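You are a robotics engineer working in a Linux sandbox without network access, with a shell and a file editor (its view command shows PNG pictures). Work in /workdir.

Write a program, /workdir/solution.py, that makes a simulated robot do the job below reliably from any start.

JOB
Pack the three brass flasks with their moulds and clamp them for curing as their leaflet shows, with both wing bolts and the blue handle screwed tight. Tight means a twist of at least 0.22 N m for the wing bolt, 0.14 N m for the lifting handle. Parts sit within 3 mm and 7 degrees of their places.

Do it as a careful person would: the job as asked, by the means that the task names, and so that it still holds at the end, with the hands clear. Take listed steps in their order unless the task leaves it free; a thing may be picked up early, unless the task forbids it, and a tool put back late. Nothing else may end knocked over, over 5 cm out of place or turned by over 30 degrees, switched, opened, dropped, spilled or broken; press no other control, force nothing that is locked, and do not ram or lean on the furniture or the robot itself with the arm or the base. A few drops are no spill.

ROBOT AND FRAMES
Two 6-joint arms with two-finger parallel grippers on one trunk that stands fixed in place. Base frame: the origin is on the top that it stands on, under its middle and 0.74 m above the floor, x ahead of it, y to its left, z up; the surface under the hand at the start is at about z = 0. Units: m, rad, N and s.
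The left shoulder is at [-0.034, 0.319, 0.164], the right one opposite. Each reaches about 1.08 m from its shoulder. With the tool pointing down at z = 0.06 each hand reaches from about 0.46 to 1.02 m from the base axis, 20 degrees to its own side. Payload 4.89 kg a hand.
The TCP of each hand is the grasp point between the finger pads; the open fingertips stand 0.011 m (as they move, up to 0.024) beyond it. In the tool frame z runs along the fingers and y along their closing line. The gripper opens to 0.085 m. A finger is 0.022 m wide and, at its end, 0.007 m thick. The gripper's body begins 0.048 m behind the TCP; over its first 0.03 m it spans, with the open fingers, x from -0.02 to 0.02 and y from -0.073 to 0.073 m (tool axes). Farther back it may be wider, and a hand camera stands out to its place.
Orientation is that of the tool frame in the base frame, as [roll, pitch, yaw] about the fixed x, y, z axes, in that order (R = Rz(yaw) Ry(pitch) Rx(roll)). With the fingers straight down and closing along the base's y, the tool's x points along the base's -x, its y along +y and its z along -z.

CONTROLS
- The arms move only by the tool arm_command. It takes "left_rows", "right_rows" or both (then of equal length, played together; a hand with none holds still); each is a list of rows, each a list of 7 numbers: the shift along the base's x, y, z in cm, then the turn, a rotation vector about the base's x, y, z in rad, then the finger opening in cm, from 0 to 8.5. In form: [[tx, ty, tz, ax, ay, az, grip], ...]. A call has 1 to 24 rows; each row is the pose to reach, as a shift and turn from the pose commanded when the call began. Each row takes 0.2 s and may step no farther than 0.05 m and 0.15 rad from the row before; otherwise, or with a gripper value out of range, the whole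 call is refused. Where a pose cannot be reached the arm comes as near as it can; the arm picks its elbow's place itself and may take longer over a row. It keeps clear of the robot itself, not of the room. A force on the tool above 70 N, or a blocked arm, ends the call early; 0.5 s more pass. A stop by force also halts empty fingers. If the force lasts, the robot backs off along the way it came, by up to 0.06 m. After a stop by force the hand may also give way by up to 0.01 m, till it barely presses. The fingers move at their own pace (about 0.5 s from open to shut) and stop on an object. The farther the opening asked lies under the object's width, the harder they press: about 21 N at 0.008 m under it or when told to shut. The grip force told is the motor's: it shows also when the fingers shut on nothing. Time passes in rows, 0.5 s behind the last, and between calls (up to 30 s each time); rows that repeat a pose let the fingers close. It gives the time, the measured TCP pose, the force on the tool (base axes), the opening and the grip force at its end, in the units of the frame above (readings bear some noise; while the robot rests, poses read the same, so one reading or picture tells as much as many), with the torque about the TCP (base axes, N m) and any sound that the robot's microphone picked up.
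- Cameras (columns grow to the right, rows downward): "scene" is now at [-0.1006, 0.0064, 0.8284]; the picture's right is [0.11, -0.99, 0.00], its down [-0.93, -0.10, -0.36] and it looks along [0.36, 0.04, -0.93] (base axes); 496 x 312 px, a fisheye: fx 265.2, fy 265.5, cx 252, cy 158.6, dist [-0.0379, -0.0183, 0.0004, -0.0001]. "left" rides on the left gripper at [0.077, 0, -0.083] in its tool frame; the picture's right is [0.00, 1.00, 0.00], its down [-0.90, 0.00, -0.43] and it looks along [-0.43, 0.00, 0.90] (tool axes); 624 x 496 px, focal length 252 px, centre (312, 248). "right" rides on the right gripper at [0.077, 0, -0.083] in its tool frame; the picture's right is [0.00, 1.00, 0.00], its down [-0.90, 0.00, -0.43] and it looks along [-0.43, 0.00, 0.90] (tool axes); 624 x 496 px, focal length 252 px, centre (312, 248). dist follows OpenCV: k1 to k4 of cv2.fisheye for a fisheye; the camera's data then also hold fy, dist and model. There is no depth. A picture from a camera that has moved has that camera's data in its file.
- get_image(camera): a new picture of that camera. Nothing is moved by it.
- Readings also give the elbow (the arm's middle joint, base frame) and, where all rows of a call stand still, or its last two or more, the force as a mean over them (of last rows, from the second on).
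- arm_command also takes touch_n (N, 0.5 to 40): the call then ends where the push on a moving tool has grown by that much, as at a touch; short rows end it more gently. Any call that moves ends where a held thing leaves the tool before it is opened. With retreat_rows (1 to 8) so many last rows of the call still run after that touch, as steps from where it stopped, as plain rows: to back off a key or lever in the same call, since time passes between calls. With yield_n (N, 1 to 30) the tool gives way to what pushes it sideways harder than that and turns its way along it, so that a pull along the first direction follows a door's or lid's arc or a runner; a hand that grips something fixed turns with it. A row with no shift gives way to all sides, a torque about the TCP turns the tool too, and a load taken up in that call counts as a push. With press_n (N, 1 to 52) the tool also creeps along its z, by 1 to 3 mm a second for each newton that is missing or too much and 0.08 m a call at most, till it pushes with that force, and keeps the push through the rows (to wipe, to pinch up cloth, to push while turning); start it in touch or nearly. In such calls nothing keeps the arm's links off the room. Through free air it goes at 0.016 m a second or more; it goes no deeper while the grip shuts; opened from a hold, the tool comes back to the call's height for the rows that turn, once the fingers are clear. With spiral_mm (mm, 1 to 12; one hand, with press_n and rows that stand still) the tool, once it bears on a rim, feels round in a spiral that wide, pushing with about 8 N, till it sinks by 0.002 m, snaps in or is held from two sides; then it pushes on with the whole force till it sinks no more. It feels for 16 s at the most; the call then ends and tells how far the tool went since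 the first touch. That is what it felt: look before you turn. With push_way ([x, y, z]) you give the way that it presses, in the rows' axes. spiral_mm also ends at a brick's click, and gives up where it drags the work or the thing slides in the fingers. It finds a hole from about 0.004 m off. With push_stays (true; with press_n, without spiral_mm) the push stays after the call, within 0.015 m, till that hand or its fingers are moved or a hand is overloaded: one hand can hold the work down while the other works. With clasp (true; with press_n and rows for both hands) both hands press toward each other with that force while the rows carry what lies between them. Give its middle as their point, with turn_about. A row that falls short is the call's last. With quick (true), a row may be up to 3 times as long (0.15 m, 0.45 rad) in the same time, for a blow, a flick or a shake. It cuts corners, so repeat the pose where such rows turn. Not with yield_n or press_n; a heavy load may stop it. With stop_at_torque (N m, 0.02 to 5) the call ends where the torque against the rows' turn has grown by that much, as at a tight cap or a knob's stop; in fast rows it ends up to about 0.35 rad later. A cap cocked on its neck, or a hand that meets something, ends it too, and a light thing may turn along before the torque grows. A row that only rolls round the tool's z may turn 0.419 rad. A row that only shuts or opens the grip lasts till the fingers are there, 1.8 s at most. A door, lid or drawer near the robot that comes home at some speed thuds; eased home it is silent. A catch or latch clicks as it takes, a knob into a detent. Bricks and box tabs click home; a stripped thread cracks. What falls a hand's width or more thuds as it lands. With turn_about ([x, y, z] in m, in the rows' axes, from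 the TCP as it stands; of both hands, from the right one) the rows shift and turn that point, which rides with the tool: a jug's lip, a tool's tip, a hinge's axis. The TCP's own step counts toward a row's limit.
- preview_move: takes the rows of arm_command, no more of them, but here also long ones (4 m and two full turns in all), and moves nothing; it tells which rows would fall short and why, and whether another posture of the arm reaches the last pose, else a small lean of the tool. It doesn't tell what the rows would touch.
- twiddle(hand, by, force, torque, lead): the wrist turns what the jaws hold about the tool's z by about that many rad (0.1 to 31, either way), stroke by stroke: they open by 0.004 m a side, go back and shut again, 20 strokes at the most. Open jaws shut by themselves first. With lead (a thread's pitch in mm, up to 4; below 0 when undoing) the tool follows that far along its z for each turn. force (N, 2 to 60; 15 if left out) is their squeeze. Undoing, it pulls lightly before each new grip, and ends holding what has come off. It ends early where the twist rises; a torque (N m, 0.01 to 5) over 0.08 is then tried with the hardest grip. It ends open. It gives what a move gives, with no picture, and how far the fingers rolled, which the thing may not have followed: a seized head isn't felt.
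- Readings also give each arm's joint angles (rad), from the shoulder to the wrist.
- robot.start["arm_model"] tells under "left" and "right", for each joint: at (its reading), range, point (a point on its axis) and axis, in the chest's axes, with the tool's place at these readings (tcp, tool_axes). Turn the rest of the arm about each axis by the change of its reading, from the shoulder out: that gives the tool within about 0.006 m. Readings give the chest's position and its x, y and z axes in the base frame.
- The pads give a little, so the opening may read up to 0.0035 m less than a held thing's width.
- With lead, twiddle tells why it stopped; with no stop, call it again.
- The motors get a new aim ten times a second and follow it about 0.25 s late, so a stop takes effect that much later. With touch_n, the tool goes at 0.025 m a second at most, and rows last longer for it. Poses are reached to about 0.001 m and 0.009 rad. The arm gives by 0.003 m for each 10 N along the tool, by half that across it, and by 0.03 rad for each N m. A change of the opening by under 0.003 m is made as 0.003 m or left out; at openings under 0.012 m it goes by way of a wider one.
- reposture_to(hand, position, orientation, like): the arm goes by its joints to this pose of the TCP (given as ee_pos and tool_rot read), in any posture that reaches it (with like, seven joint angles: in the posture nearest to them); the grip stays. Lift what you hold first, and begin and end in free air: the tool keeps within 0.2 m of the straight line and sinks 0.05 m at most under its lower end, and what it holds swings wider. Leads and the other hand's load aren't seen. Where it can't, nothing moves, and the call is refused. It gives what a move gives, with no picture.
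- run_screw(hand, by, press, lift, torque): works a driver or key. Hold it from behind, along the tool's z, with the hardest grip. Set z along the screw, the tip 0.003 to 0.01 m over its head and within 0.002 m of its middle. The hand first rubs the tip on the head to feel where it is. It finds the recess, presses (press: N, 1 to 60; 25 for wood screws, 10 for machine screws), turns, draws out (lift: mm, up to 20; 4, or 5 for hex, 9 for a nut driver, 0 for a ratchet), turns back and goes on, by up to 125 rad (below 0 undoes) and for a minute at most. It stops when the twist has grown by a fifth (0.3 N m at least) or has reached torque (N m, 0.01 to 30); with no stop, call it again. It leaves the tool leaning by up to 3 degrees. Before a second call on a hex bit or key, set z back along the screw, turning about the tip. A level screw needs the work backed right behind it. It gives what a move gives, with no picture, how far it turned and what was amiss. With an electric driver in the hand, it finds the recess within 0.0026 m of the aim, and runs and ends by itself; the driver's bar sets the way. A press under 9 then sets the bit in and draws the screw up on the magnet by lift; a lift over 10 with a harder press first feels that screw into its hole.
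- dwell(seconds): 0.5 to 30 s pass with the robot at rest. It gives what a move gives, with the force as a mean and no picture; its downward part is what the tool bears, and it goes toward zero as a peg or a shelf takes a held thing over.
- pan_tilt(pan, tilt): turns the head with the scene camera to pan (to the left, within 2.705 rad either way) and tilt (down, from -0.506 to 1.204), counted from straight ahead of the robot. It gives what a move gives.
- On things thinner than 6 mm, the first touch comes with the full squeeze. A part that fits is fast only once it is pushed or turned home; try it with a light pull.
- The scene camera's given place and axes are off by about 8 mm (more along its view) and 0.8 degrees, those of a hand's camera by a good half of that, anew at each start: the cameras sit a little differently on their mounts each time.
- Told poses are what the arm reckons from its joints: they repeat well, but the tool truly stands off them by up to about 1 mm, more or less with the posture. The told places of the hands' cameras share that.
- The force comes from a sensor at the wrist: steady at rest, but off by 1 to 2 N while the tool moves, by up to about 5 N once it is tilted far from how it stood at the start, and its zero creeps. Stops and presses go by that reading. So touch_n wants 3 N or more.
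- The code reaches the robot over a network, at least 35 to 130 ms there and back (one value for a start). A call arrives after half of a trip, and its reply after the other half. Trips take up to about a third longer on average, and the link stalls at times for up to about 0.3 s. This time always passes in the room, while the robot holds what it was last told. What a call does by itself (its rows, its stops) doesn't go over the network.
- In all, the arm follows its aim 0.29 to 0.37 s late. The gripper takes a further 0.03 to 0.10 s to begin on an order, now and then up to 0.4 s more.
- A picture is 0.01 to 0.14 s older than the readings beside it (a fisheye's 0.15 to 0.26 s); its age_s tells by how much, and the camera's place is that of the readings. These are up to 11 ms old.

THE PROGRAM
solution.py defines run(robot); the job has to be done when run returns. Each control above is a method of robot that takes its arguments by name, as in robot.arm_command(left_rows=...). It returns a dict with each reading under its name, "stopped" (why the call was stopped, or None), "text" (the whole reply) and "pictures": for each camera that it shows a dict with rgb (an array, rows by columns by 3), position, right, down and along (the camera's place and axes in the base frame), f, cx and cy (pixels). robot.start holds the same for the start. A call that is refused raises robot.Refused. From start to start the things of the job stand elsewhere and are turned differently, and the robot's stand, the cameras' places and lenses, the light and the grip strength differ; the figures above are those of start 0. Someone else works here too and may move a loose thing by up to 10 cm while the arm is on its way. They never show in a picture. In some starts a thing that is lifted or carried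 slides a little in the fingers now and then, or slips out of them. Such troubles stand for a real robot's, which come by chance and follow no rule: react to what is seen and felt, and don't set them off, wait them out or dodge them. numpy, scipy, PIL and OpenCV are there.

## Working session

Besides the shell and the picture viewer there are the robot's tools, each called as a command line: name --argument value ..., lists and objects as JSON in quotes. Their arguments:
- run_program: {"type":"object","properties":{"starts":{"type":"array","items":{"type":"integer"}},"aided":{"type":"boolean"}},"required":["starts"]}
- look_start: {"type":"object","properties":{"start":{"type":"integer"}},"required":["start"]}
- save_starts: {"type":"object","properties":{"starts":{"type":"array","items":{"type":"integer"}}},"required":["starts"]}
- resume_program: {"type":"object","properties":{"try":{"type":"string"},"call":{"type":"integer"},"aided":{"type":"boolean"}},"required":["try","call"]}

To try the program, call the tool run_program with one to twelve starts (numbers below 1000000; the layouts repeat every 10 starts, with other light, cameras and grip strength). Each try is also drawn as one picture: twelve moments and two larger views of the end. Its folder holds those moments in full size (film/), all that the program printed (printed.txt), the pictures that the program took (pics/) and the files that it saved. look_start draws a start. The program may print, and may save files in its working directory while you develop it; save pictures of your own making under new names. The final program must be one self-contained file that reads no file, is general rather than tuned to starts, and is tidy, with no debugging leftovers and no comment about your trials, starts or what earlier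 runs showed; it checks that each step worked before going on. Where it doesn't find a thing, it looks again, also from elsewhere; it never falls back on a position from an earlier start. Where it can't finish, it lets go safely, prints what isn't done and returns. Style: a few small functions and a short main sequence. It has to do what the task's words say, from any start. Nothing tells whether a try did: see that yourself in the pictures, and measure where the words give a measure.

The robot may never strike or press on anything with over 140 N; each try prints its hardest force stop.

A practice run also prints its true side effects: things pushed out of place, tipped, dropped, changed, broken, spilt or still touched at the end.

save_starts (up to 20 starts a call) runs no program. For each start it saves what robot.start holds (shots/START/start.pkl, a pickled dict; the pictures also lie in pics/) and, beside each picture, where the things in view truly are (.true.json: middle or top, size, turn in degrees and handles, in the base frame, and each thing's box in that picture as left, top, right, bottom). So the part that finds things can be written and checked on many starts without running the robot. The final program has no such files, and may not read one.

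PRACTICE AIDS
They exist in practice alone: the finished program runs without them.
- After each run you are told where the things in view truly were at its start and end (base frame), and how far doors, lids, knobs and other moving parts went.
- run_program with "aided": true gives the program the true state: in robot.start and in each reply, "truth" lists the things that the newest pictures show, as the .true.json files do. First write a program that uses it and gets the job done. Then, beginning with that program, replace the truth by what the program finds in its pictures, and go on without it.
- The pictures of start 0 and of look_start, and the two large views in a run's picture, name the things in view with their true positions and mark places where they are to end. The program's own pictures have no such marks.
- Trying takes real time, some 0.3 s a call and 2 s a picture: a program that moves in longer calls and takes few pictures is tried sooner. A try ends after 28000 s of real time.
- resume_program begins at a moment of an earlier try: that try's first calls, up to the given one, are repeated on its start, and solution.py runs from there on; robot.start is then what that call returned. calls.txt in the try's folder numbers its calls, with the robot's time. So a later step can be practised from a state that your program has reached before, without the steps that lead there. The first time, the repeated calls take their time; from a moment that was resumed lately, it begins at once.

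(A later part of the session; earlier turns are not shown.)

```bash
cd /workdir/dev; ls; wc -l p*.py; cat p1_geometry.py p2_shapes.py
```

```text
_res.py
ba.py
ba2.py
build.sh
e1.py
e10.py
e11.py
e12.py
e13.py
e14.py
e15.py
e16.py
e17.py
e18.py
e19.py
e2.py
e20.py
e21.py
e22.py
e23.py
e24.py
e25.py
e26.py
e27.py
e28.py
e29.py
e3.py
e30.py
e31.py
e32.py
e33.py
e34.py
e35.py
e36.py
e37.py
e38.py
e39.py
e4.py
e40.py
e41.py
e42.py
e43.py
e5.py
e6.py
e7.py
e8.py
e9.py
ed.py
hooks.py
kin.py
lib.py
old
p1_geometry.py
p2_shapes.py
p3_vision.py
p4_motion.py
p5_survey.py
p6_job.py
par.sh
probe2.py
probe_body.py
q1.py
q2.py
resume.sh
rl.py
t1.py
t10.py
t11.py
t12.py
t13.py
t14.py
t15.py
t16.py
t17.py
t18.py
t19.py
t2.py
t20.py
t21.py
t22.py
t23.py
t3.py
t30.py
t31.py
t32.py
t33.py
t34.py
t35.py
t36.py
t37.py
t38.py
t39.py
t4.py
t40.py
t41.py
t42.py
t43.py
t44.py
t45.py
t46.py
t47.py
t48.py
t49.py
t5.py
t50.py
t51.py
t52.py
t53.py
t54.py
t55.py
t56.py
t6.py
t60.py
t61.py
t62.py
t63.py
t64.py
t65.py
t66.py
t67.py
t68.py
t69.py
t7.py
t70.py
t71.py
t72.py
t73.py
t74.py
t75.py
t76.py
t77.py
t78.py
t79.py
t8.py
t80.py
t81.py
t82.py
t83.py
t84.py
t85.py
t86.py
t87.py
t88.py
t89.py
t9.py
t90.py
t91.py
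t92.py
tools.py
v1.py
v2.py
vis.py
x1.py
x2.py
x5.py
x6.py
x7.py
x8.py
xlib.py
  157 p1_geometry.py
  142 p2_shapes.py
  382 p3_vision.py
  262 p4_motion.py
  170 p5_survey.py
  663 p6_job.py
   18 probe2.py
   18 probe_body.py
 1812 total
"""Packs three dental flasks and clamps them, as the FLASK CLAMP leaflet shows.

Parts are found and measured by fitting edge models to the hand cameras' pictures; the same
models serve to plan grasps and paths. Poses are 4 x 4 matrices in the base frame, in metres.
"""
import collections
import contextlib
import copy
import functools
import itertools

import cv2
import numpy as np
from scipy.spatial.distance import cdist
from scipy.spatial.transform import Rotation

MM = 0.001
DEG = np.pi / 180
UP = np.array([0.0, 0.0, 1.0])


class Failed(Exception):
    """A step did not work."""


class NoWay(Failed):
    """The arm cannot get there safely."""


# ---------------------------------------------------------------- geometry

def shift(x=0.0, y=0.0, z=0.0):
    pose = np.eye(4)
    pose[:3, 3] = x, y, z
    return pose


def turn(axis, angle):
    i, j = {"x": (1, 2), "y": (2, 0), "z": (0, 1)}[axis]
    pose = np.eye(4)
    pose[i, i] = pose[j, j] = np.cos(angle)
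    pose[j, i], pose[i, j] = np.sin(angle), -np.sin(angle)
    return pose


def twist(step):
    """The pose of a six-vector: a shift and a rotation vector."""
    pose = shift(*step[:3])
    pose[:3, :3] = Rotation.from_rotvec(step[3:6]).as_matrix()
    return pose


def moved(pose, step):
    """The pose shifted, and turned about its own origin, along the base's axes."""
    return shift(*pose[:3, 3]) @ twist(step) @ shift(*-pose[:3, 3]) @ pose


def offset(start, end):
    """The six-vector that moves one pose to another."""
    return np.r_[end[:3, 3] - start[:3, 3], Rotation.from_matrix(end[:3, :3] @ start[:3, :3].T).as_rotvec()]


def apply(pose, points):
    return points @ pose[:3, :3].T + pose[:3, 3]


def carried(pose, spheres):
    return np.c_[apply(pose, spheres[:, :3]), spheres[:, 3]]


def grown(spheres, margin):
    return spheres + [0, 0, 0, margin]


def heading(pose):
    return np.arctan2(pose[1, 0], pose[0, 0])


def unit(vectors):
    return vectors / np.maximum(norm(vectors, axis=-1, keepdims=True), 1e-12)


def pointing_down(yaw, tilt=0.0):
    """Tool axes with the camera on the side of yaw and the fingertips tilted away from it."""
    return turn("z", yaw) @ turn("y", tilt) @ turn("x", np.pi)


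norm, inv = np.linalg.norm, np.linalg.inv


# ---------------------------------------------------------------- the arms

SHOULDER = np.array([0.06, -0.42, 0.164])
UPPER_ARM, FOREARM, SIDE_OFFSET, WRIST, TOOL = 0.425, 0.392, 0.134, 0.1, 0.242
TOOL_AT_ZERO = np.array([[-1.0, 0, 0, 0], [0, 0, 1, TOOL], [0, 1, 0, 0], [0, 0, 0, 1]])
MIRROR = {"right": np.eye(4), "left": np.diag([1.0, -1, 1, 1])}
JOINT_LOW = np.array([-2.0, -1.5, 0.25, -1.0, 0.5, -2.98])
JOINT_HIGH = np.array([2.0, 1.85, 2.8, 4.6, 2.64, 2.98])


def forward(side, joints):
    """The tool's pose, and spheres (x, y, z, radius) round the arm's links."""
    shoulder = MIRROR[side] @ shift(*SHOULDER) @ turn("z", joints[0]) @ turn("y", joints[1])
    elbow = shoulder @ shift(z=UPPER_ARM) @ turn("y", joints[2])
    wrist = elbow @ shift(z=FOREARM) @ turn("y", -joints[3])
    tool = wrist @ shift(WRIST, SIDE_OFFSET) @ turn("x", -joints[4]) @ turn("y", joints[5]) @ TOOL_AT_ZERO
    return tool @ MIRROR[side], np.vstack([carried(*link) for link in zip((shoulder, elbow, wrist), LINKS)])


def inverse(side, pose):
    """The joint angles for a pose of the tool, elbow up; None where it is out of reach."""
    centre = shift(*-SHOULDER) @ MIRROR[side] @ pose @ MIRROR[side] @ inv(TOOL_AT_ZERO)
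    radius = norm(centre[:2, 3])
    if radius < SIDE_OFFSET + 0.02:
        return None
    pan = np.arctan2(centre[1, 3], centre[0, 3]) - np.arcsin(SIDE_OFFSET / radius)
    local = turn("z", -pan) @ centre
    pitch = np.arctan2(-local[0, 1], -local[2, 1])
    out, up = local[0, 3] - WRIST * np.cos(pitch), local[2, 3] + WRIST * np.sin(pitch)
    cosine = (out ** 2 + up ** 2 - UPPER_ARM ** 2 - FOREARM ** 2) / (2 * UPPER_ARM * FOREARM)
    bend = np.arccos(np.clip(cosine, -1, 1))
    lift = np.arctan2(out, up) - np.arctan2(FOREARM * np.sin(bend), UPPER_ARM + FOREARM * cosine)
    joints = np.array([pan, lift, bend, lift + bend - pitch, np.arccos(np.clip(local[1, 1], -1, 1)),
                       np.arctan2(-local[1, 0], local[1, 2])])
    return joints if (joints > JOINT_LOW).all() and (joints < JOINT_HIGH).all() else None


def beads(start, end, count):
    """Spheres in a row, from and to (x, y, z, radius) in mm."""
    return np.linspace(start, end, count) * MM


LINKS = [np.vstack([beads((0, 40, 0, 62), (0, 150, 0, 62), 4), beads((0, 138, 50, 50), (0, 138, 400, 50), 8)]),
         np.vstack([beads((0, 10, 0, 60), (0, 150, 0, 60), 4), beads((0, 7, 50, 42), (0, 7, 390, 42), 9)]),
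         np.vstack([beads((0, -15, 0, 42), (0, 130, 0, 42), 5), beads((-20, 134, 0, 42), (110, 134, 0, 42), 5)])]


def fingertip(opening):
    """How far the fingertips stand beyond the TCP."""
    return np.sqrt(0.0575 ** 2 - (opening / 2 - 0.0056) ** 2) - 0.033


@functools.lru_cache
def hand_spheres(opening):
    """Spheres round the fingers, their links, the gripper's body and the camera, in the tool frame."""
    gap, tip = opening / 2 / MM, fingertip(opening) / MM
    knuckle, elbow = (gap + 25, tip - 51), (55 + min(gap, 25) * 0.3, -60 - gap * 0.55)
    rows = [beads((0, 0, -118, 40), (0, 0, -260, 42), 7), beads((0, -22, -72, 21), (0, 22, -72, 21), 3),
            beads((81, -5, -97, 22), (81, 5, -97, 22), 2), beads((45, 0, -118, 9), (62, 0, -110, 9), 2),
            beads((-42, 0, -92, 19), (-42, 0, -110, 19), 2)]
    for s in (-1, 1):
        rows += [beads((x, s * (gap + 3.5), tip - 3, 3.5), (x, s * (gap + 3.5), tip - 36, 3.5), 6) for x in (-8, 0, 8)]
        for x in (-1, 1):
            rows += [beads((7 * x, s * (gap + 9), tip - 12, 4.5), (9 * x, s * (gap + 10), tip - 44, 6), 5),
                     beads((11 * x, s * knuckle[0], knuckle[1], 8), (11 * x, s * elbow[0], elbow[1], 8), 5),
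                     beads((12 * x, s * (gap + 7), tip - 50, 8), (12 * x, s * 13, -78, 8), 4)]
    return np.vstack(rows)


# ---------------------------------------------------------------- the parts, in mm

def rounded(a, b, r):
    angles = np.concatenate([np.linspace(k, k + 1, 5) for k in range(4)]) * np.pi / 2
    corners = np.repeat([[1, 1], [-1, 1], [-1, -1], [1, -1]], 5, axis=0) * [a - r, b - r]
    return corners + r * np.c_[np.cos(angles), np.sin(angles)]


def circle(r, x=0.0, count=20):
    angles = np.arange(count) * 2 * np.pi / count
    return np.c_[x + r * np.cos(angles), r * np.sin(angles)]


def prism(outline, low, high=None, axes=(0, 1, 2)):
    """The two end faces of an extruded outline; with one height, the rim of a hole or a pocket."""
    return np.array([np.c_[outline, np.full(len(outline), z)][:, axes] for z in (low, high) if z is not None]) * MM


def planes_of(faces):
    """Twenty side planes and two end planes (normal, -distance) of a convex prism."""
    low, high = faces
    axis = unit(high[0] - low[0])
    sides = unit(np.cross(np.roll(low, -1, axis=0) - low, axis))
    sides *= np.sign(((low - low.mean(0)) * sides).sum())
    pick = np.arange(20) % len(low)
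    normals, corners = np.vstack([sides[pick], -axis, axis]), np.vstack([low[pick], low[0], high[0]])
    return np.c_[normals, -(normals * corners).sum(1)]


def edges_of(faces):
    """Rows of: point, tangent, the normals of the two faces that meet there, 1 if it shows only as an outline."""
    first, ahead = faces[0], np.roll(faces, -1, axis=1)
    if len(faces) == 1:
        lines = [(first, ahead[0], UP, UP, 0)]
    else:
        normals = planes_of(faces)[:, :3]
        sides = normals[:len(first)]
        lines = [(first, ahead[0], sides, normals[20], 0), (faces[1], ahead[1], sides, normals[21], 0),
                 (first, faces[1], sides, np.roll(sides, 1, axis=0), 1)]
    rows = []
    for *vectors, smooth in lines:
        for start, end, one, other in zip(*np.broadcast_arrays(*vectors)):
            count = max(1, round(norm(end - start) / 0.0025))
            rows += [np.r_[start + (k + 0.5) / count * (end - start), unit(end - start), one, other, smooth]
                     for k in range(count)]
    return np.array(rows)


class Kind:
    """A sort of part: its shape, main body first, its colour, its width between the jaws and how low the fingertips may go.

    `by_outline`: only its outline is matched, in a picture that brings out its colour.
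    """

    def __init__(self, name, colour, prisms, width=0.0, tip=0.0, hollow=False, is_round=False, by_outline=False):
        self.name, self.colour, self.body, self.width, self.tip = name, colour, prisms[0], width * MM, tip * MM
        self.hollow, self.is_round, self.by_outline = hollow, is_round, by_outline
        self.solids = np.array([planes_of(faces) for faces in prisms if len(faces) == 2])
        self.edges = np.vstack([edges_of(faces) for faces in prisms])
        self.edges[:, 12] += by_outline
        self.points, self.middle = self.edges[:, :3], self.body.mean((0, 1))


class Thing:
    """A part at a pose. `has_fallen`: it does not stand upright on the table, in the rack or on its seat."""

    def __init__(self, kind, pose, has_fallen=False):
        self.kind, self.pose, self.has_fallen = kind, pose, has_fallen

    @property
    def solids(self):
        return self.kind.solids @ inv(self.pose)

    @property
    def points(self):
        return apply(self.pose, self.kind.points)

    @property
    def place(self):
        return self.pose[:3, 3]

    @property
    def middle(self):
        return apply(self.pose, self.kind.middle)

    def nudged(self, change):
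        """Its pose after a change, given in its own axes, about its middle."""
        return self.pose @ shift(*self.kind.middle) @ change @ shift(*-self.kind.middle)


def as_one(things):
    """Several things as one rigid kind, whose frame is the base frame."""
    kind, edges = copy.copy(things[0].kind), []
    for thing in things:
        vectors = thing.kind.edges[:, 3:12].reshape(-1, 3) @ thing.pose[:3, :3].T
        edges.append(np.c_[thing.points, vectors.reshape(-1, 9), thing.kind.edges[:, 12]])
    kind.solids, kind.edges = np.vstack([thing.solids for thing in things]), np.vstack(edges)
    kind.points, kind.middle = kind.edges[:, :3], things[0].middle
    return kind


@functools.cache
def silhouette(kind):
    """The mere outline of a part's body, which a fit finds from farther off than the part's many edges."""
    return Kind(kind.name, kind.colour, [kind.body], hollow=kind.hollow, is_round=kind.is_round, by_outline=True)


OCTAGON = np.array([(45.8, -8.1), (45.8, 8.1), (27.8, 23.9), (-27.8, 23.9),
                    (-45.8, 8.1), (-45.8, -8.1), (-27.8, -23.9), (27.8, -23.9)])
POCKET, BOSS = rounded(25.3, 15.2, 8.9), rounded(24.7, 14.6, 8.4)
WING = np.array([(-8.2, 132), (8.2, 132), (21.8, 145), (21.8, 152), (19.6, 154.2), (-19.6, 154.2), (-21.8, 152), (-21.8, 145)])
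POSTS, RACK_HOLES, PINS = (-60, 60), (-52.2, 52.2), (-38.5, 38.5)
BRASS, STEEL, RED = (-0.25, 0.8, -0.17), (0.0, 0.0, 0.0), (-0.4, 1.0, 0.45)

BASE = Kind("base", STEEL, [prism(rounded(73.8, 35.9, 11.7), 0, 14), prism(POCKET, 14)]
            + [prism(circle(9, x), 14, 62.4) for x in POSTS] + [prism(circle(6.6, x), 62.4) for x in POSTS])
LOWER = Kind("lower half", BRASS, [prism(OCTAGON, 3.1, 18.8), prism(BOSS, 0, 3.1), prism(rounded(30.8, 20.7, 13.2), 18.8)]
             + [prism(circle(2.4, x, 8), 18.8, 29.3) for x in PINS], width=48, tip=5)
UPPER = Kind("upper half", BRASS, [prism(OCTAGON, 0, 17.9), prism(rounded(29.9, 19.9, 12.5), 17.9)]
             + [prism(circle(2.8, x, 8), 17.9) for x in PINS], width=48, tip=3, hollow=True)
LID = Kind("lid", BRASS, [prism(OCTAGON, 3.8, 12.1), prism(rounded(29.3, 19.3, 12), 0, 3.8), prism(POCKET, 12.1)],
           width=48, tip=4.2)
FLASK = (LOWER, UPPER, LID)
MOULD = [prism(rounded(29.65, 19.5, 12.6), 2, 18.7), prism(rounded(28.15, 18, 11.1), 20.7)]
MOULDS = [Kind(f"{name} mould", colour, MOULD, width=38.5, tip=13)
          for name, colour in (("yellow", (0.0, 0.95, -0.28)), ("blue", (0.0, -0.39, 0.08)), ("pink", (0.15, 0.44, 0.16)))]
PLATE = Kind("pressure plate", (-0.8, 0.0, 0.0),
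             [prism(rounded(74.5, 18.8, 10.7), 3.2, 14.1), prism(BOSS, 0, 3.2), prism(circle(4.4, 0, 12), 14.1)]
             + [prism(circle(5.9, x, 12), 14.1, 20) for x in POSTS] + [prism(circle(4.5, x, 12), 20) for x in POSTS],
             width=38, tip=4.5)
SPRING = Kind("spring", RED, [prism(circle(10.3), 2.8, 25)], width=20, tip=9, is_round=True, by_outline=True)
HANDLE = Kind("handle", (-0.4, -1.1, 0.0), [prism(circle(17.2), 41.3, 58), prism(circle(5, 0, 12), 11.5, 41.3),
                                            prism(circle(8.3), 7.5, 9.1), prism(circle(3.8, 0, 12), 0, 7.5)],
              width=34, tip=42, is_round=True)
ROD = [prism(circle(3.8, 0, 12), 0, 130)]
HEAD = [prism(WING, -2.9, 2.9, axes=(2, 0, 1)), prism(circle(6, 0, 12), 132, 145.5), prism(circle(10.7), 130, 132)]
BOLT = Kind("wing bolt", STEEL, ROD + HEAD, width=44, tip=142)
BOLT_HEAD, BOLT_SHAFT = Kind("bolt's head", STEEL, HEAD), Kind("bolt's shaft", STEEL, ROD)
RACK = Kind("rack", STEEL, [prism(rounded(70.1, 22.2, 4.3), 0, 33.6)]
            + [prism(circle(4.3, x, 12), 33.6) for x in (0, *RACK_HOLES)])
```

```bash
cd /workdir/dev; cat p3_vision.py
```

```text
# ---------------------------------------------------------------- seeing

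CAMERA = shift(0.0768, 0, -0.0831) @ turn("y", -0.4443) @ turn("z", np.pi / 2)

# How far a pose is trusted before a fit: shifts and turns along the thing's own axes.
UPRIGHT = np.array([0.005, 0.005, 1e-5, 1e-4, 1e-4, 0.1])
LEANING = np.array([0.004, 0.004, 2e-4, 0.02, 0.02, 0.1])
AS_GRIPPED = np.array([0.004, 5e-4, 1e-5, 0.005, 1e-4, 0.005])
SLID = np.array([5e-5, 5e-4, 0.004, 0.005, 1e-4, 0.005])
SWUNG = np.array([0.004, 5e-4, 1e-5, 0.005, 0.1, 0.005])
SLIPPED = np.array([0.004, 5e-4, 0.004, 0.005, 0.1, 0.005])
TUMBLED = np.array([0.006, 0.006, 0.006, 0.2, 0.2, 0.2])
MOUNT = np.array([0.008, 0.008, 0.008, 0.015, 0.015, 0.015, 0.001])


def gleam(colours, width):
    """Brings out what is narrow and brighter than its surroundings, as a steel rod is."""
    disc = cv2.getStructuringElement(cv2.MORPH_ELLIPSE, (width, width))
    return cv2.morphologyEx(cv2.GaussianBlur(colours[..., 0].copy(), (0, 0), 0.8), cv2.MORPH_TOPHAT, disc)


def told_pose(picture):
    pose = shift(*picture["position"])
    pose[:3, :3] = Rotation.from_matrix(np.c_[picture["right"], picture["down"], picture["along"]]).as_matrix()
    return pose


class View:
    """A picture of a hand camera. `mount` is its arm's correction: six for the camera, one for the table's height."""

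    def __init__(self, picture, mount, opening, camera=CAMERA):
        self.focus, self.centre, self.mount = picture["f"], np.array([picture["cx"], picture["cy"]]), mount
        self.told, self.camera = told_pose(picture), camera
        self.clear = np.zeros(picture["rgb"].shape[:2], "u1")
        self.clear[4:-4, 4:-4] = 1
        spheres = hand_spheres(opening)
        for point, radius in zip(apply(inv(camera @ twist(mount)), spheres[:, :3]), spheres[:, 3]):
            if point[2] > radius + 0.005:
                pixel = np.int32(self.centre + self.focus * point[:2] / point[2])
                cv2.circle(self.clear, pixel.tolist(), int(self.focus * radius / point[2]) + 2, 0, -1)
        rgb = np.log(cv2.GaussianBlur(picture["rgb"].astype("f4"), (0, 0), 0.6) + 12)
        red, green, blue = cv2.split(rgb - np.median(rgb[::4, ::4][self.clear[::4, ::4] > 0], axis=0))
        self.colours = np.dstack([(red + green + blue) / 3, (red - blue) * 1.2, (red + blue - 2 * green) * 0.6])
        self.highlights = {RED: np.maximum(np.exp(red) - 1.1 * np.exp(green), 0), STEEL: gleam(self.colours, 13)}

    def highlight(self, colour):
        """A picture in which what has a colour is bright."""
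        if colour not in self.highlights:
            self.highlights[colour] = 0.4 * self.colours @ unit(np.multiply(colour, [1e-4, 1, 1])).astype("f4")
        return self.highlights[colour]

    @property
    def pose(self):
        return shift(z=self.mount[6]) @ self.told @ twist(self.mount)

    @property
    def tool(self):
        return shift(z=self.mount[6]) @ self.told @ inv(self.camera)

    def pixels(self, points):
        local = apply(inv(self.pose), points)
        return (self.centre + self.focus * local[..., :2] / np.maximum(local[..., 2:], 1e-3)).astype("f4")

    def shows(self, points):
        return cv2.remap(self.clear, np.atleast_2d(self.pixels(points))[None], None, cv2.INTER_NEAREST)[0] > 0


def hidden(solids, points, eye, skin):
    """Which points have a solid, thinned by skin, between them and the eye."""
    near = solids[..., :3] @ points.T + solids[..., 3:] + skin
    far = (solids[..., :3] @ eye + solids[..., 3] + skin)[..., None]
    crossing = near / np.where(near == far, 1e-12, near - far)
    enter = np.where(near > 0, np.where(far > 0, 2, crossing), 0).max(1)
    leave = np.where(far > 0, np.where(near > 0, -1, crossing), 1).min(1)
    return (enter < leave).any(0)


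def facing(edges, rays):
    """Which edges show along the rays to the eye, if nothing hides them."""
    one, other = ((rays * edges[:, k:k + 3]).sum(1) > 1e-6 for k in (6, 9))
    return np.where(edges[:, 12] > 0, one ^ other, one | other)


def visible_edges(view, thing, scene):
    """The indices of the thing's edge points that the view should show."""
    edges, eye = thing.kind.edges, view.pose[:3, 3]
    own_eye = apply(inv(thing.pose), eye)
    points = thing.points
    index = np.flatnonzero(facing(edges, own_eye - edges[:, :3]) & view.shows(points))
    index = index[~hidden(thing.kind.solids, edges[index, :3], own_eye, 3e-4)]
    ray = unit(eye - points.mean(0))
    for other in scene:
        if other is not thing and len(index) and norm(np.cross(other.place - points.mean(0), ray)) < 0.2:
            index = index[~hidden(other.solids, points[index], eye, 2e-4)]
    return index


def match_edges(view, thing, points, tangents, reach):
    """Looks across each edge for a step in colour; gives the normals, the steps' offsets and their strengths."""
    pixels, kind = view.pixels(points), thing.kind
    along = unit(view.pixels(points + tangents * MM) - pixels)
    across = along[:, ::-1] * [1, -1]
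    steps = np.arange(-reach - 1, reach + 1.01, 0.5)
    grid = pixels[:, None, None] + steps[:, None, None] * across[:, None, None] \
        + np.array([[-1.5], [0], [1.5]]) * along[:, None, None]
    image = view.highlight(kind.colour) if kind.by_outline else view.colours
    samples = cv2.remap(image, grid.reshape(len(points), -1, 2).astype("f4"), None, cv2.INTER_CUBIC,
                        borderMode=cv2.BORDER_REPLICATE).reshape(*grid.shape[:3], -1).mean(2)
    rises, inward = samples[:, 2:] - samples[:, :-2], np.sign(((view.pixels(thing.middle) - pixels) * across).sum(1))
    slope = np.maximum(rises[..., 0] * inward[:, None], 0) if kind.by_outline else norm(rises, axis=2)
    before, here, after, steps = slope[:, :-2], slope[:, 1:-1], slope[:, 2:], steps[2:-2]
    peaks = here * ((here >= before) & (here > after))
    best = np.arange(len(points)), np.argmax(np.sqrt(peaks) * np.exp(-0.8 * (steps / reach) ** 2), axis=1)
    between = (before - after)[best] / np.minimum((before - 2 * here + after)[best], -1e-6)
    return across, steps[best[1]] + 0.25 * np.clip(between, -1, 1), peaks[best]


def matches(view, thing, index, reach):
    """Offsets (px) and strengths of the picture's edges, and how they change with the thing's pose and the mount."""
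    own, camera = thing.kind.edges[index], view.pose
    points = apply(thing.pose, own[:, :3])
    across, offsets, strengths = match_edges(view, thing, points, own[:, 3:6] @ thing.pose[:3, :3].T, reach)
    local = apply(inv(camera), points)
    in_camera = np.c_[across, -(across * local[:, :2]).sum(1) / local[:, 2]] * view.focus / local[:, 2:]
    in_base = in_camera @ camera[:3, :3].T
    in_thing = in_base @ thing.pose[:3, :3]
    return offsets, strengths, np.c_[in_thing, np.cross(own[:, :3] - thing.kind.points.mean(0), in_thing),
                                     -in_camera, -np.cross(local, in_camera), -in_base[:, 2]]


def fit(views, things, trust, scene=(), reaches=(7, 7, 5, 4, 3, 2, 2), mount=None):
    """Moves the things, and the camera's mount if given, till their edges lie on those in the views."""
    starts, count = [thing.pose for thing in things], 6 * len(things)
    stiffness = np.r_[np.tile(trust, len(things)), MOUNT * (1e-6 if mount is None else 1)] ** -2.0
    state = np.r_[np.zeros(count), np.zeros(7) if mount is None else mount]
    for turn_no, reach in enumerate(reaches):
        if turn_no % 3 == 0:
            seen = [(view, k, visible_edges(view, thing, scene)) for view in views for k, thing in enumerate(things)]
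        normal, pull = np.diag(stiffness), -stiffness * state
        for view, k, index in seen:
            if len(index) >= 8:
                offsets, strengths, slopes = matches(view, things[k], index, reach)
                weights = strengths ** 2 / (strengths ** 2 + 0.05 ** 2) / (1 + (offsets / (0.3 * reach)) ** 2)
                columns = np.r_[6 * k:6 * k + 6, count:count + 7]
                normal[np.ix_(columns, columns)] += slopes.T @ (slopes * weights[:, None])
                pull[columns] += slopes.T @ (weights * offsets)
        state += np.linalg.solve(normal, pull)
        for thing, start, step in zip(things, starts, state[:count].reshape(-1, 6)):
            middle = thing.kind.points.mean(0)
            thing.pose = start @ shift(*middle) @ twist(step) @ shift(*-middle)
        if mount is not None:
            mount[:] = state[count:]


def support(views, thing, scene=()):
    """The share of the thing's edges that the views bear out, 0 to 1; near views count most."""
    found = total = 0.0
    for view in views:
        index = visible_edges(view, thing, scene)
        if len(index) >= 8:
            offsets, strengths, slopes = matches(view, thing, index, 2)
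            weights = (slopes[:, :3] ** 2).sum(1)
            found += weights @ (np.minimum(strengths / 0.06, 1) * np.exp(-offsets ** 2))
            total += weights.sum()
    return found / max(total, 1e-9)


# ---------------------------------------------------------------- finding

CELL = 0.002
TABLE = np.stack(np.meshgrid(np.arange(0.0, 0.68, CELL), np.arange(-0.82, 0.32, CELL), indexing="ij"), axis=-1)


def mosaic(views, height):
    """The views seen from above at a height and blended: colours, and edges as doubled-angle vectors."""
    points = np.dstack([TABLE, np.full(TABLE.shape[:2], height)])
    total, weights = 0.0, 1e-3
    for view in views:
        pixels, rays = view.pixels(points), view.pose[:3, 3] - points
        colours = cv2.remap(view.colours, pixels, None, cv2.INTER_LINEAR)
        dx, dy = (cv2.Sobel(colours, cv2.CV_32F, *order, scale=0.125) for order in ((0, 1), (1, 0)))
        edges = np.dstack([(dx ** 2 - dy ** 2).sum(2), (2 * dx * dy).sum(2)])
        edges /= (dx ** 2 + dy ** 2).sum(2, keepdims=True) + 0.03 ** 2
        weight = cv2.remap(view.clear, pixels, None, cv2.INTER_NEAREST) * (rays[..., 2] / (rays ** 2).sum(2)) ** 6
        total, weights = total + np.dstack([colours, edges]) * weight[..., None], weights + weight
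    blend = (total / weights[..., None]).astype("f4")
    return blend[..., :3], cv2.GaussianBlur(blend[..., 3:], (0, 0), 0.9)


def correlate(image, points, values):
    """For each cell, the mean of image x values at the points around it."""
    cells = np.round(points / CELL).astype(int)
    half = np.abs(cells).max()
    kernel = np.zeros((2 * half + 1, 2 * half + 1), "f4")
    np.add.at(kernel, tuple((cells + half).T), values / len(points))
    return cv2.filter2D(image, -1, kernel, borderType=cv2.BORDER_CONSTANT)


def proposals(views, kind, rest, count):
    """The likeliest poses of a kind that lies as `rest` does, each with how well its colour agrees."""
    edges = kind.edges[facing(kind.edges, rest[2, :3]) & ~hidden(kind.solids, kind.points, 9 * rest[2, :3], 3e-4)]
    points, tangents = apply(rest, edges[:, :3]), edges[:, 3:6] @ rest[:3, :3].T
    radii = norm(points[:, :2], axis=1)
    height = points[radii.argmax(), 2]
    level = np.abs(points[:, 2] - height) < 0.008
    points, angles = points[level, :2], 2 * np.arctan2(tangents[level, 1], tangents[level, 0])
    colours, steps = mosaic(views, height)
    spread = np.r_[0.4, [0.12 + 0.22 * norm(kind.colour[1:])] * 2]
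    alike = np.exp(-0.5 * (((colours - kind.colour) / spread) ** 2).sum(2)).astype("f4")
    if kind is silhouette(BOLT):
        alike *= np.minimum(gleam(colours, 7) / 0.12, 1)
    step = np.pi if kind.is_round and rest[2, 2] > 0.9 else min(0.008 / radii.max(), 0.3)
    scores, tints, yaws = [], [], np.arange(0, np.pi, step / 2 if kind is silhouette(BOLT) else step)
    for yaw in yaws:
        turned = points @ turn("z", yaw)[:2, :2].T
        tint = correlate(alike, turned * 0.92, 1.0)
        if not kind.is_round:
            middle = correlate(alike, turned * 0.3, 1.0)
            tint *= 1 - middle if kind.hollow else np.sqrt(np.abs(middle))
        outline = correlate(steps[..., 0].copy(), turned, -np.cos(angles + 2 * yaw)) \
            + correlate(steps[..., 1].copy(), turned, -np.sin(angles + 2 * yaw))
        scores.append(outline * tint)
        tints.append(tint)
    scores = np.array(scores)
    best = scores.max(0)
    peaks = np.argwhere((best == cv2.dilate(best, np.ones((15, 15)))) & (best > 0.02))
    found = []
    for i, j in sorted(peaks, key=lambda cell: -best[tuple(cell)])[:count]:
        k = scores[:, i, j].argmax()
        found.append((Thing(kind, shift(*TABLE[i, j]) @ turn("z", yaws[k] - np.pi) @ rest), tints[k][i, j]))
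    return found


IN_RACK = {HANDLE: shift(z=0.027), BOLT: shift(z=0.004)}


def identify(views, kinds):
    """Finds things of the listed kinds; each place goes to the kind that fits it best. Bolts may hide the handle in some views."""
    rated = []
    for kind in dict.fromkeys(kinds):
        for some in [[view] for view in views] if kind is HANDLE else [views]:
            for thing, tint in proposals(some, kind, IN_RACK.get(kind, np.eye(4)), 7 if kind.colour[1] > 0.7 else 4):
                fit(views, [thing], UPRIGHT, reaches=(5, 5, 4, 3, 2))
                rated.append((support(views, thing) * min(1.0, tint / 0.45), thing))
    found, wanted = [], list(kinds)
    for score, thing in sorted(rated, key=lambda pair: -pair[0]):
        if score > 0.33 and thing.kind in wanted and all(norm((thing.place - other.place)[:2]) > 0.025 for other in found):
            found.append(thing)
            wanted.remove(thing.kind)
    return found


def standing(kind):
    """The trust in the pose of a part that stands upright; a bolt may lean in its hole."""
    return LEANING if kind is BOLT else UPRIGHT


def best_fit(views, kind, poses, trust, scene):
    """The thing that the views bear out best, fitted from each of the poses, and its support."""
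    things = [Thing(kind, pose) for pose in poses]
    for thing in things:
        fit(views, [thing], trust, scene)
    return max(((thing, support(views, thing, scene)) for thing in things), key=lambda pair: pair[1])


def resting(kind, attitude):
    """The pose in which a part lies on the table in some attitude, with its middle over the origin."""
    return shift(*-apply(attitude, kind.middle)[:2], -apply(attitude, kind.points)[:, 2].min()) @ attitude


def rating(views, thing, scene):
    """The thing's support, less the share of it that would lie under the table or on other things' edges.

    It counts the less, the more of it other things would hide.
    """
    points = thing.points[::2]
    is_taken = cdist(points, np.vstack([other.points for other in scene])).min(1) < 0.002
    shown, whole = (sum(len(visible_edges(view, thing, covers)) for view in views) for covers in (scene, ()))
    return support(views, thing, scene) * min(1.0, 2.5 * shown / (whole + 1)) - np.mean(is_taken | (points[:, 2] < -0.001))


def guesses(views, kind, poses, scene, earlier):
    """Where a part may be, best first: at one of the poses, or lying anyhow where earlier views showed no such thing."""
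    shape, levels = silhouette(kind), (0, 0.017, 0.034, poses[-1][2, 3])
    things = [Thing(shape, pose) for pose in poses]
    for attitude, z in itertools.product((np.eye(4), turn("y", np.pi / 2), turn("x", np.pi / 2)), levels):
        things += [thing for thing, _ in proposals(views, shape, shift(z=z) @ resting(shape, attitude), 8)]
    scores = {}
    for k, thing in enumerate(things):
        fit(views, [thing], TUMBLED, reaches=(9, 7, 5, 4, 3, 2))
        scores[thing] = rating(views, thing, scene) - (0.1 if k < len(poses) else support(earlier, thing))
    return [Thing(kind, thing.pose) for thing in sorted(things, key=scores.get, reverse=True)]


KICKS = np.random.default_rng(0).normal(size=(60, 6))


def refined(views, thing, scene, kicks, reaches):
    """Fits a thing, and again after each of some kicks to the best pose so far; gives the best and its rating."""
    half, best = np.ptp(thing.kind.body, axis=(0, 1)) / 2, -np.inf
    scale = np.r_[0.003 + 0.12 * half, 0.012 / np.hypot(half[[1, 0, 0]], half[[2, 2, 1]])]
    for kick in [np.zeros(6), *kicks * scale]:
        trial = Thing(thing.kind, thing.nudged(twist(kick)))
        fit(views, [trial], TUMBLED, scene, reaches)
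        if (score := rating(views, trial, scene)) > best:
            thing, best = trial, score
    return thing, best


def doubt(views, thing):
    """How much speaks against a part's top being where the pose has it, for parts whose edges do not tell."""
    if thing.kind not in MOULDS:
        return float(thing.pose[2, 2] < {UPPER: 0, SPRING: 0, BOLT: -0.7}.get(thing.kind, -np.inf))
    teeth, colour = apply(thing.pose, np.linspace((-0.006, 0, 0.022), (0.006, 0, 0.022), 5)), thing.kind.colour
    tints = [cv2.remap(view.highlight(colour), view.pixels(teeth)[None], None, cv2.INTER_LINEAR).mean() for view in views
             if unit(view.pose[:3, 3] - thing.place) @ thing.pose[:3, 2] > 0.2 and view.shows(teeth).all()]
    return np.median(tints) / (0.4 * norm(colour[1:])) - 0.55 if tints else 0.0


def variants(guess, body):
    """Poses from which to fit a part, given its silhouette's; a bolt's wings may be anywhere, and it may lean in its hole."""
    if guess.kind is not BOLT:
        return [guess.pose, body.pose]
    leaning = [guess.nudged(twist([-0.03 * y, 0.03 * x, 0.004, x, y, 0])) for x, y in circle(4 * DEG, count=8)]
    shafts = [guess.pose, *leaning, *(body.nudged(shift(z=z * MM)) for z in range(-42, 43, 6))]
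    return [shaft @ turn("z", spin * DEG) for shaft in shafts for spin in range(0, 180, 30)]


def examine(views, guess, scene):
    """Finds how a part lies from near views: first its silhouette, then which way up it is. Gives it and its rating."""
    kind, sides = guess.kind, []
    body, _ = refined(views, Thing(silhouette(kind), guess.pose), scene, KICKS, (12, 8, 5, 3, 2, 2))
    for flip in (np.eye(4), turn("x", np.pi)):
        starts = [Thing(kind, Thing(kind, pose).nudged(flip)) for pose in variants(guess, body)]
        start, _ = max((refined(views, start, scene, KICKS[:0], (3, 3, 2)) for start in starts), key=lambda pair: pair[1])
        sides.append(refined(views, start, scene, 0.2 * KICKS[:12], (4, 3, 2, 2)))
    return max(sides, key=lambda pair: pair[1] - doubt(views, pair[0]))


def settled(views, seen, heights, scene):
    """A part as it was seen to lie, but upright on the table, in the rack or at one of some heights if that fits as well."""
    kind, least = seen.kind, support(views, seen, scene) - 0.06
    for z in [IN_RACK[kind][2, 3], *heights, seen.place[2]] if kind in IN_RACK else [0, *heights]:
        upright, leaning = shift(*seen.middle[:2], z) @ turn("z", heading(seen.pose)), shift(z=z - seen.place[2]) @ seen.pose
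        thing, score = best_fit(views, kind, [leaning if kind is BOLT else upright], standing(kind), scene)
        tilt, miss = norm(seen.pose[:3, 2] - UP), abs(z - seen.place[2])
        if tilt < 2.5 * DEG and miss < 0.0018 or score > least and tilt < 11 * DEG and miss < 0.006:
            return thing
    return Thing(kind, seen.pose, has_fallen=True)


def rack_round(views, handle):
    """The grey rack shows poorly from afar, so it is sought round the blue handle that stands in its middle."""
    poses = [shift(*handle.place[:2]) @ turn("z", -yaw) for yaw in np.arange(0, np.pi, 10 * DEG)]
    return best_fit(views, RACK, poses, UPRIGHT * [0.3, 0.3, 1, 1, 1, 1], [handle])


def steps_across(brightness, frame, gaps, along):
    """How the table's brightness changes along a frame's x, on a grid in that frame."""
    x, y = np.meshgrid(gaps, along, indexing="ij")
    cells = ((apply(frame, np.dstack([x, y, 0 * x]))[..., :2] - TABLE[0, 0]) / CELL).astype("f4")
    band = cv2.remap(brightness, cells[..., ::-1], None, cv2.INTER_LINEAR, borderMode=cv2.BORDER_REPLICATE)
    return band[2:] - band[:-2]


def boundary(brightness, middle, yaws, least):
    """The nearest long straight edge on the table beyond `least`, as a frame on it with x pointing outward."""
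    gaps, along = np.arange(least, least + 0.25, CELL), np.arange(-0.14, 0.14, 0.005)
    frames = [shift(*middle) @ turn("z", yaw) for yaw in yaws]
    steps = [np.abs(np.median(steps_across(brightness, frame, gaps, along), axis=1)) for frame in frames]
    strongest = np.max(steps, axis=0)
    peaks = np.flatnonzero((strongest > 0.5 * strongest.max()) & (strongest >= np.roll(strongest, -1)))
    return frames[np.argmax(steps, axis=0)[peaks[0]]] @ shift(x=gaps[peaks[0] + 1])


def right_end(brightness, frame, length):
    """The y in its frame at which an edge of some length begins that has something bright behind it."""
    along = np.arange(-length, length, CELL)
    steps = np.clip(steps_across(brightness, frame, (-0.006, 0, 0.006), along)[0], 0, 0.15)
    return along[np.convolve(steps, np.ones(round(length / CELL)), "valid").argmax()]
```

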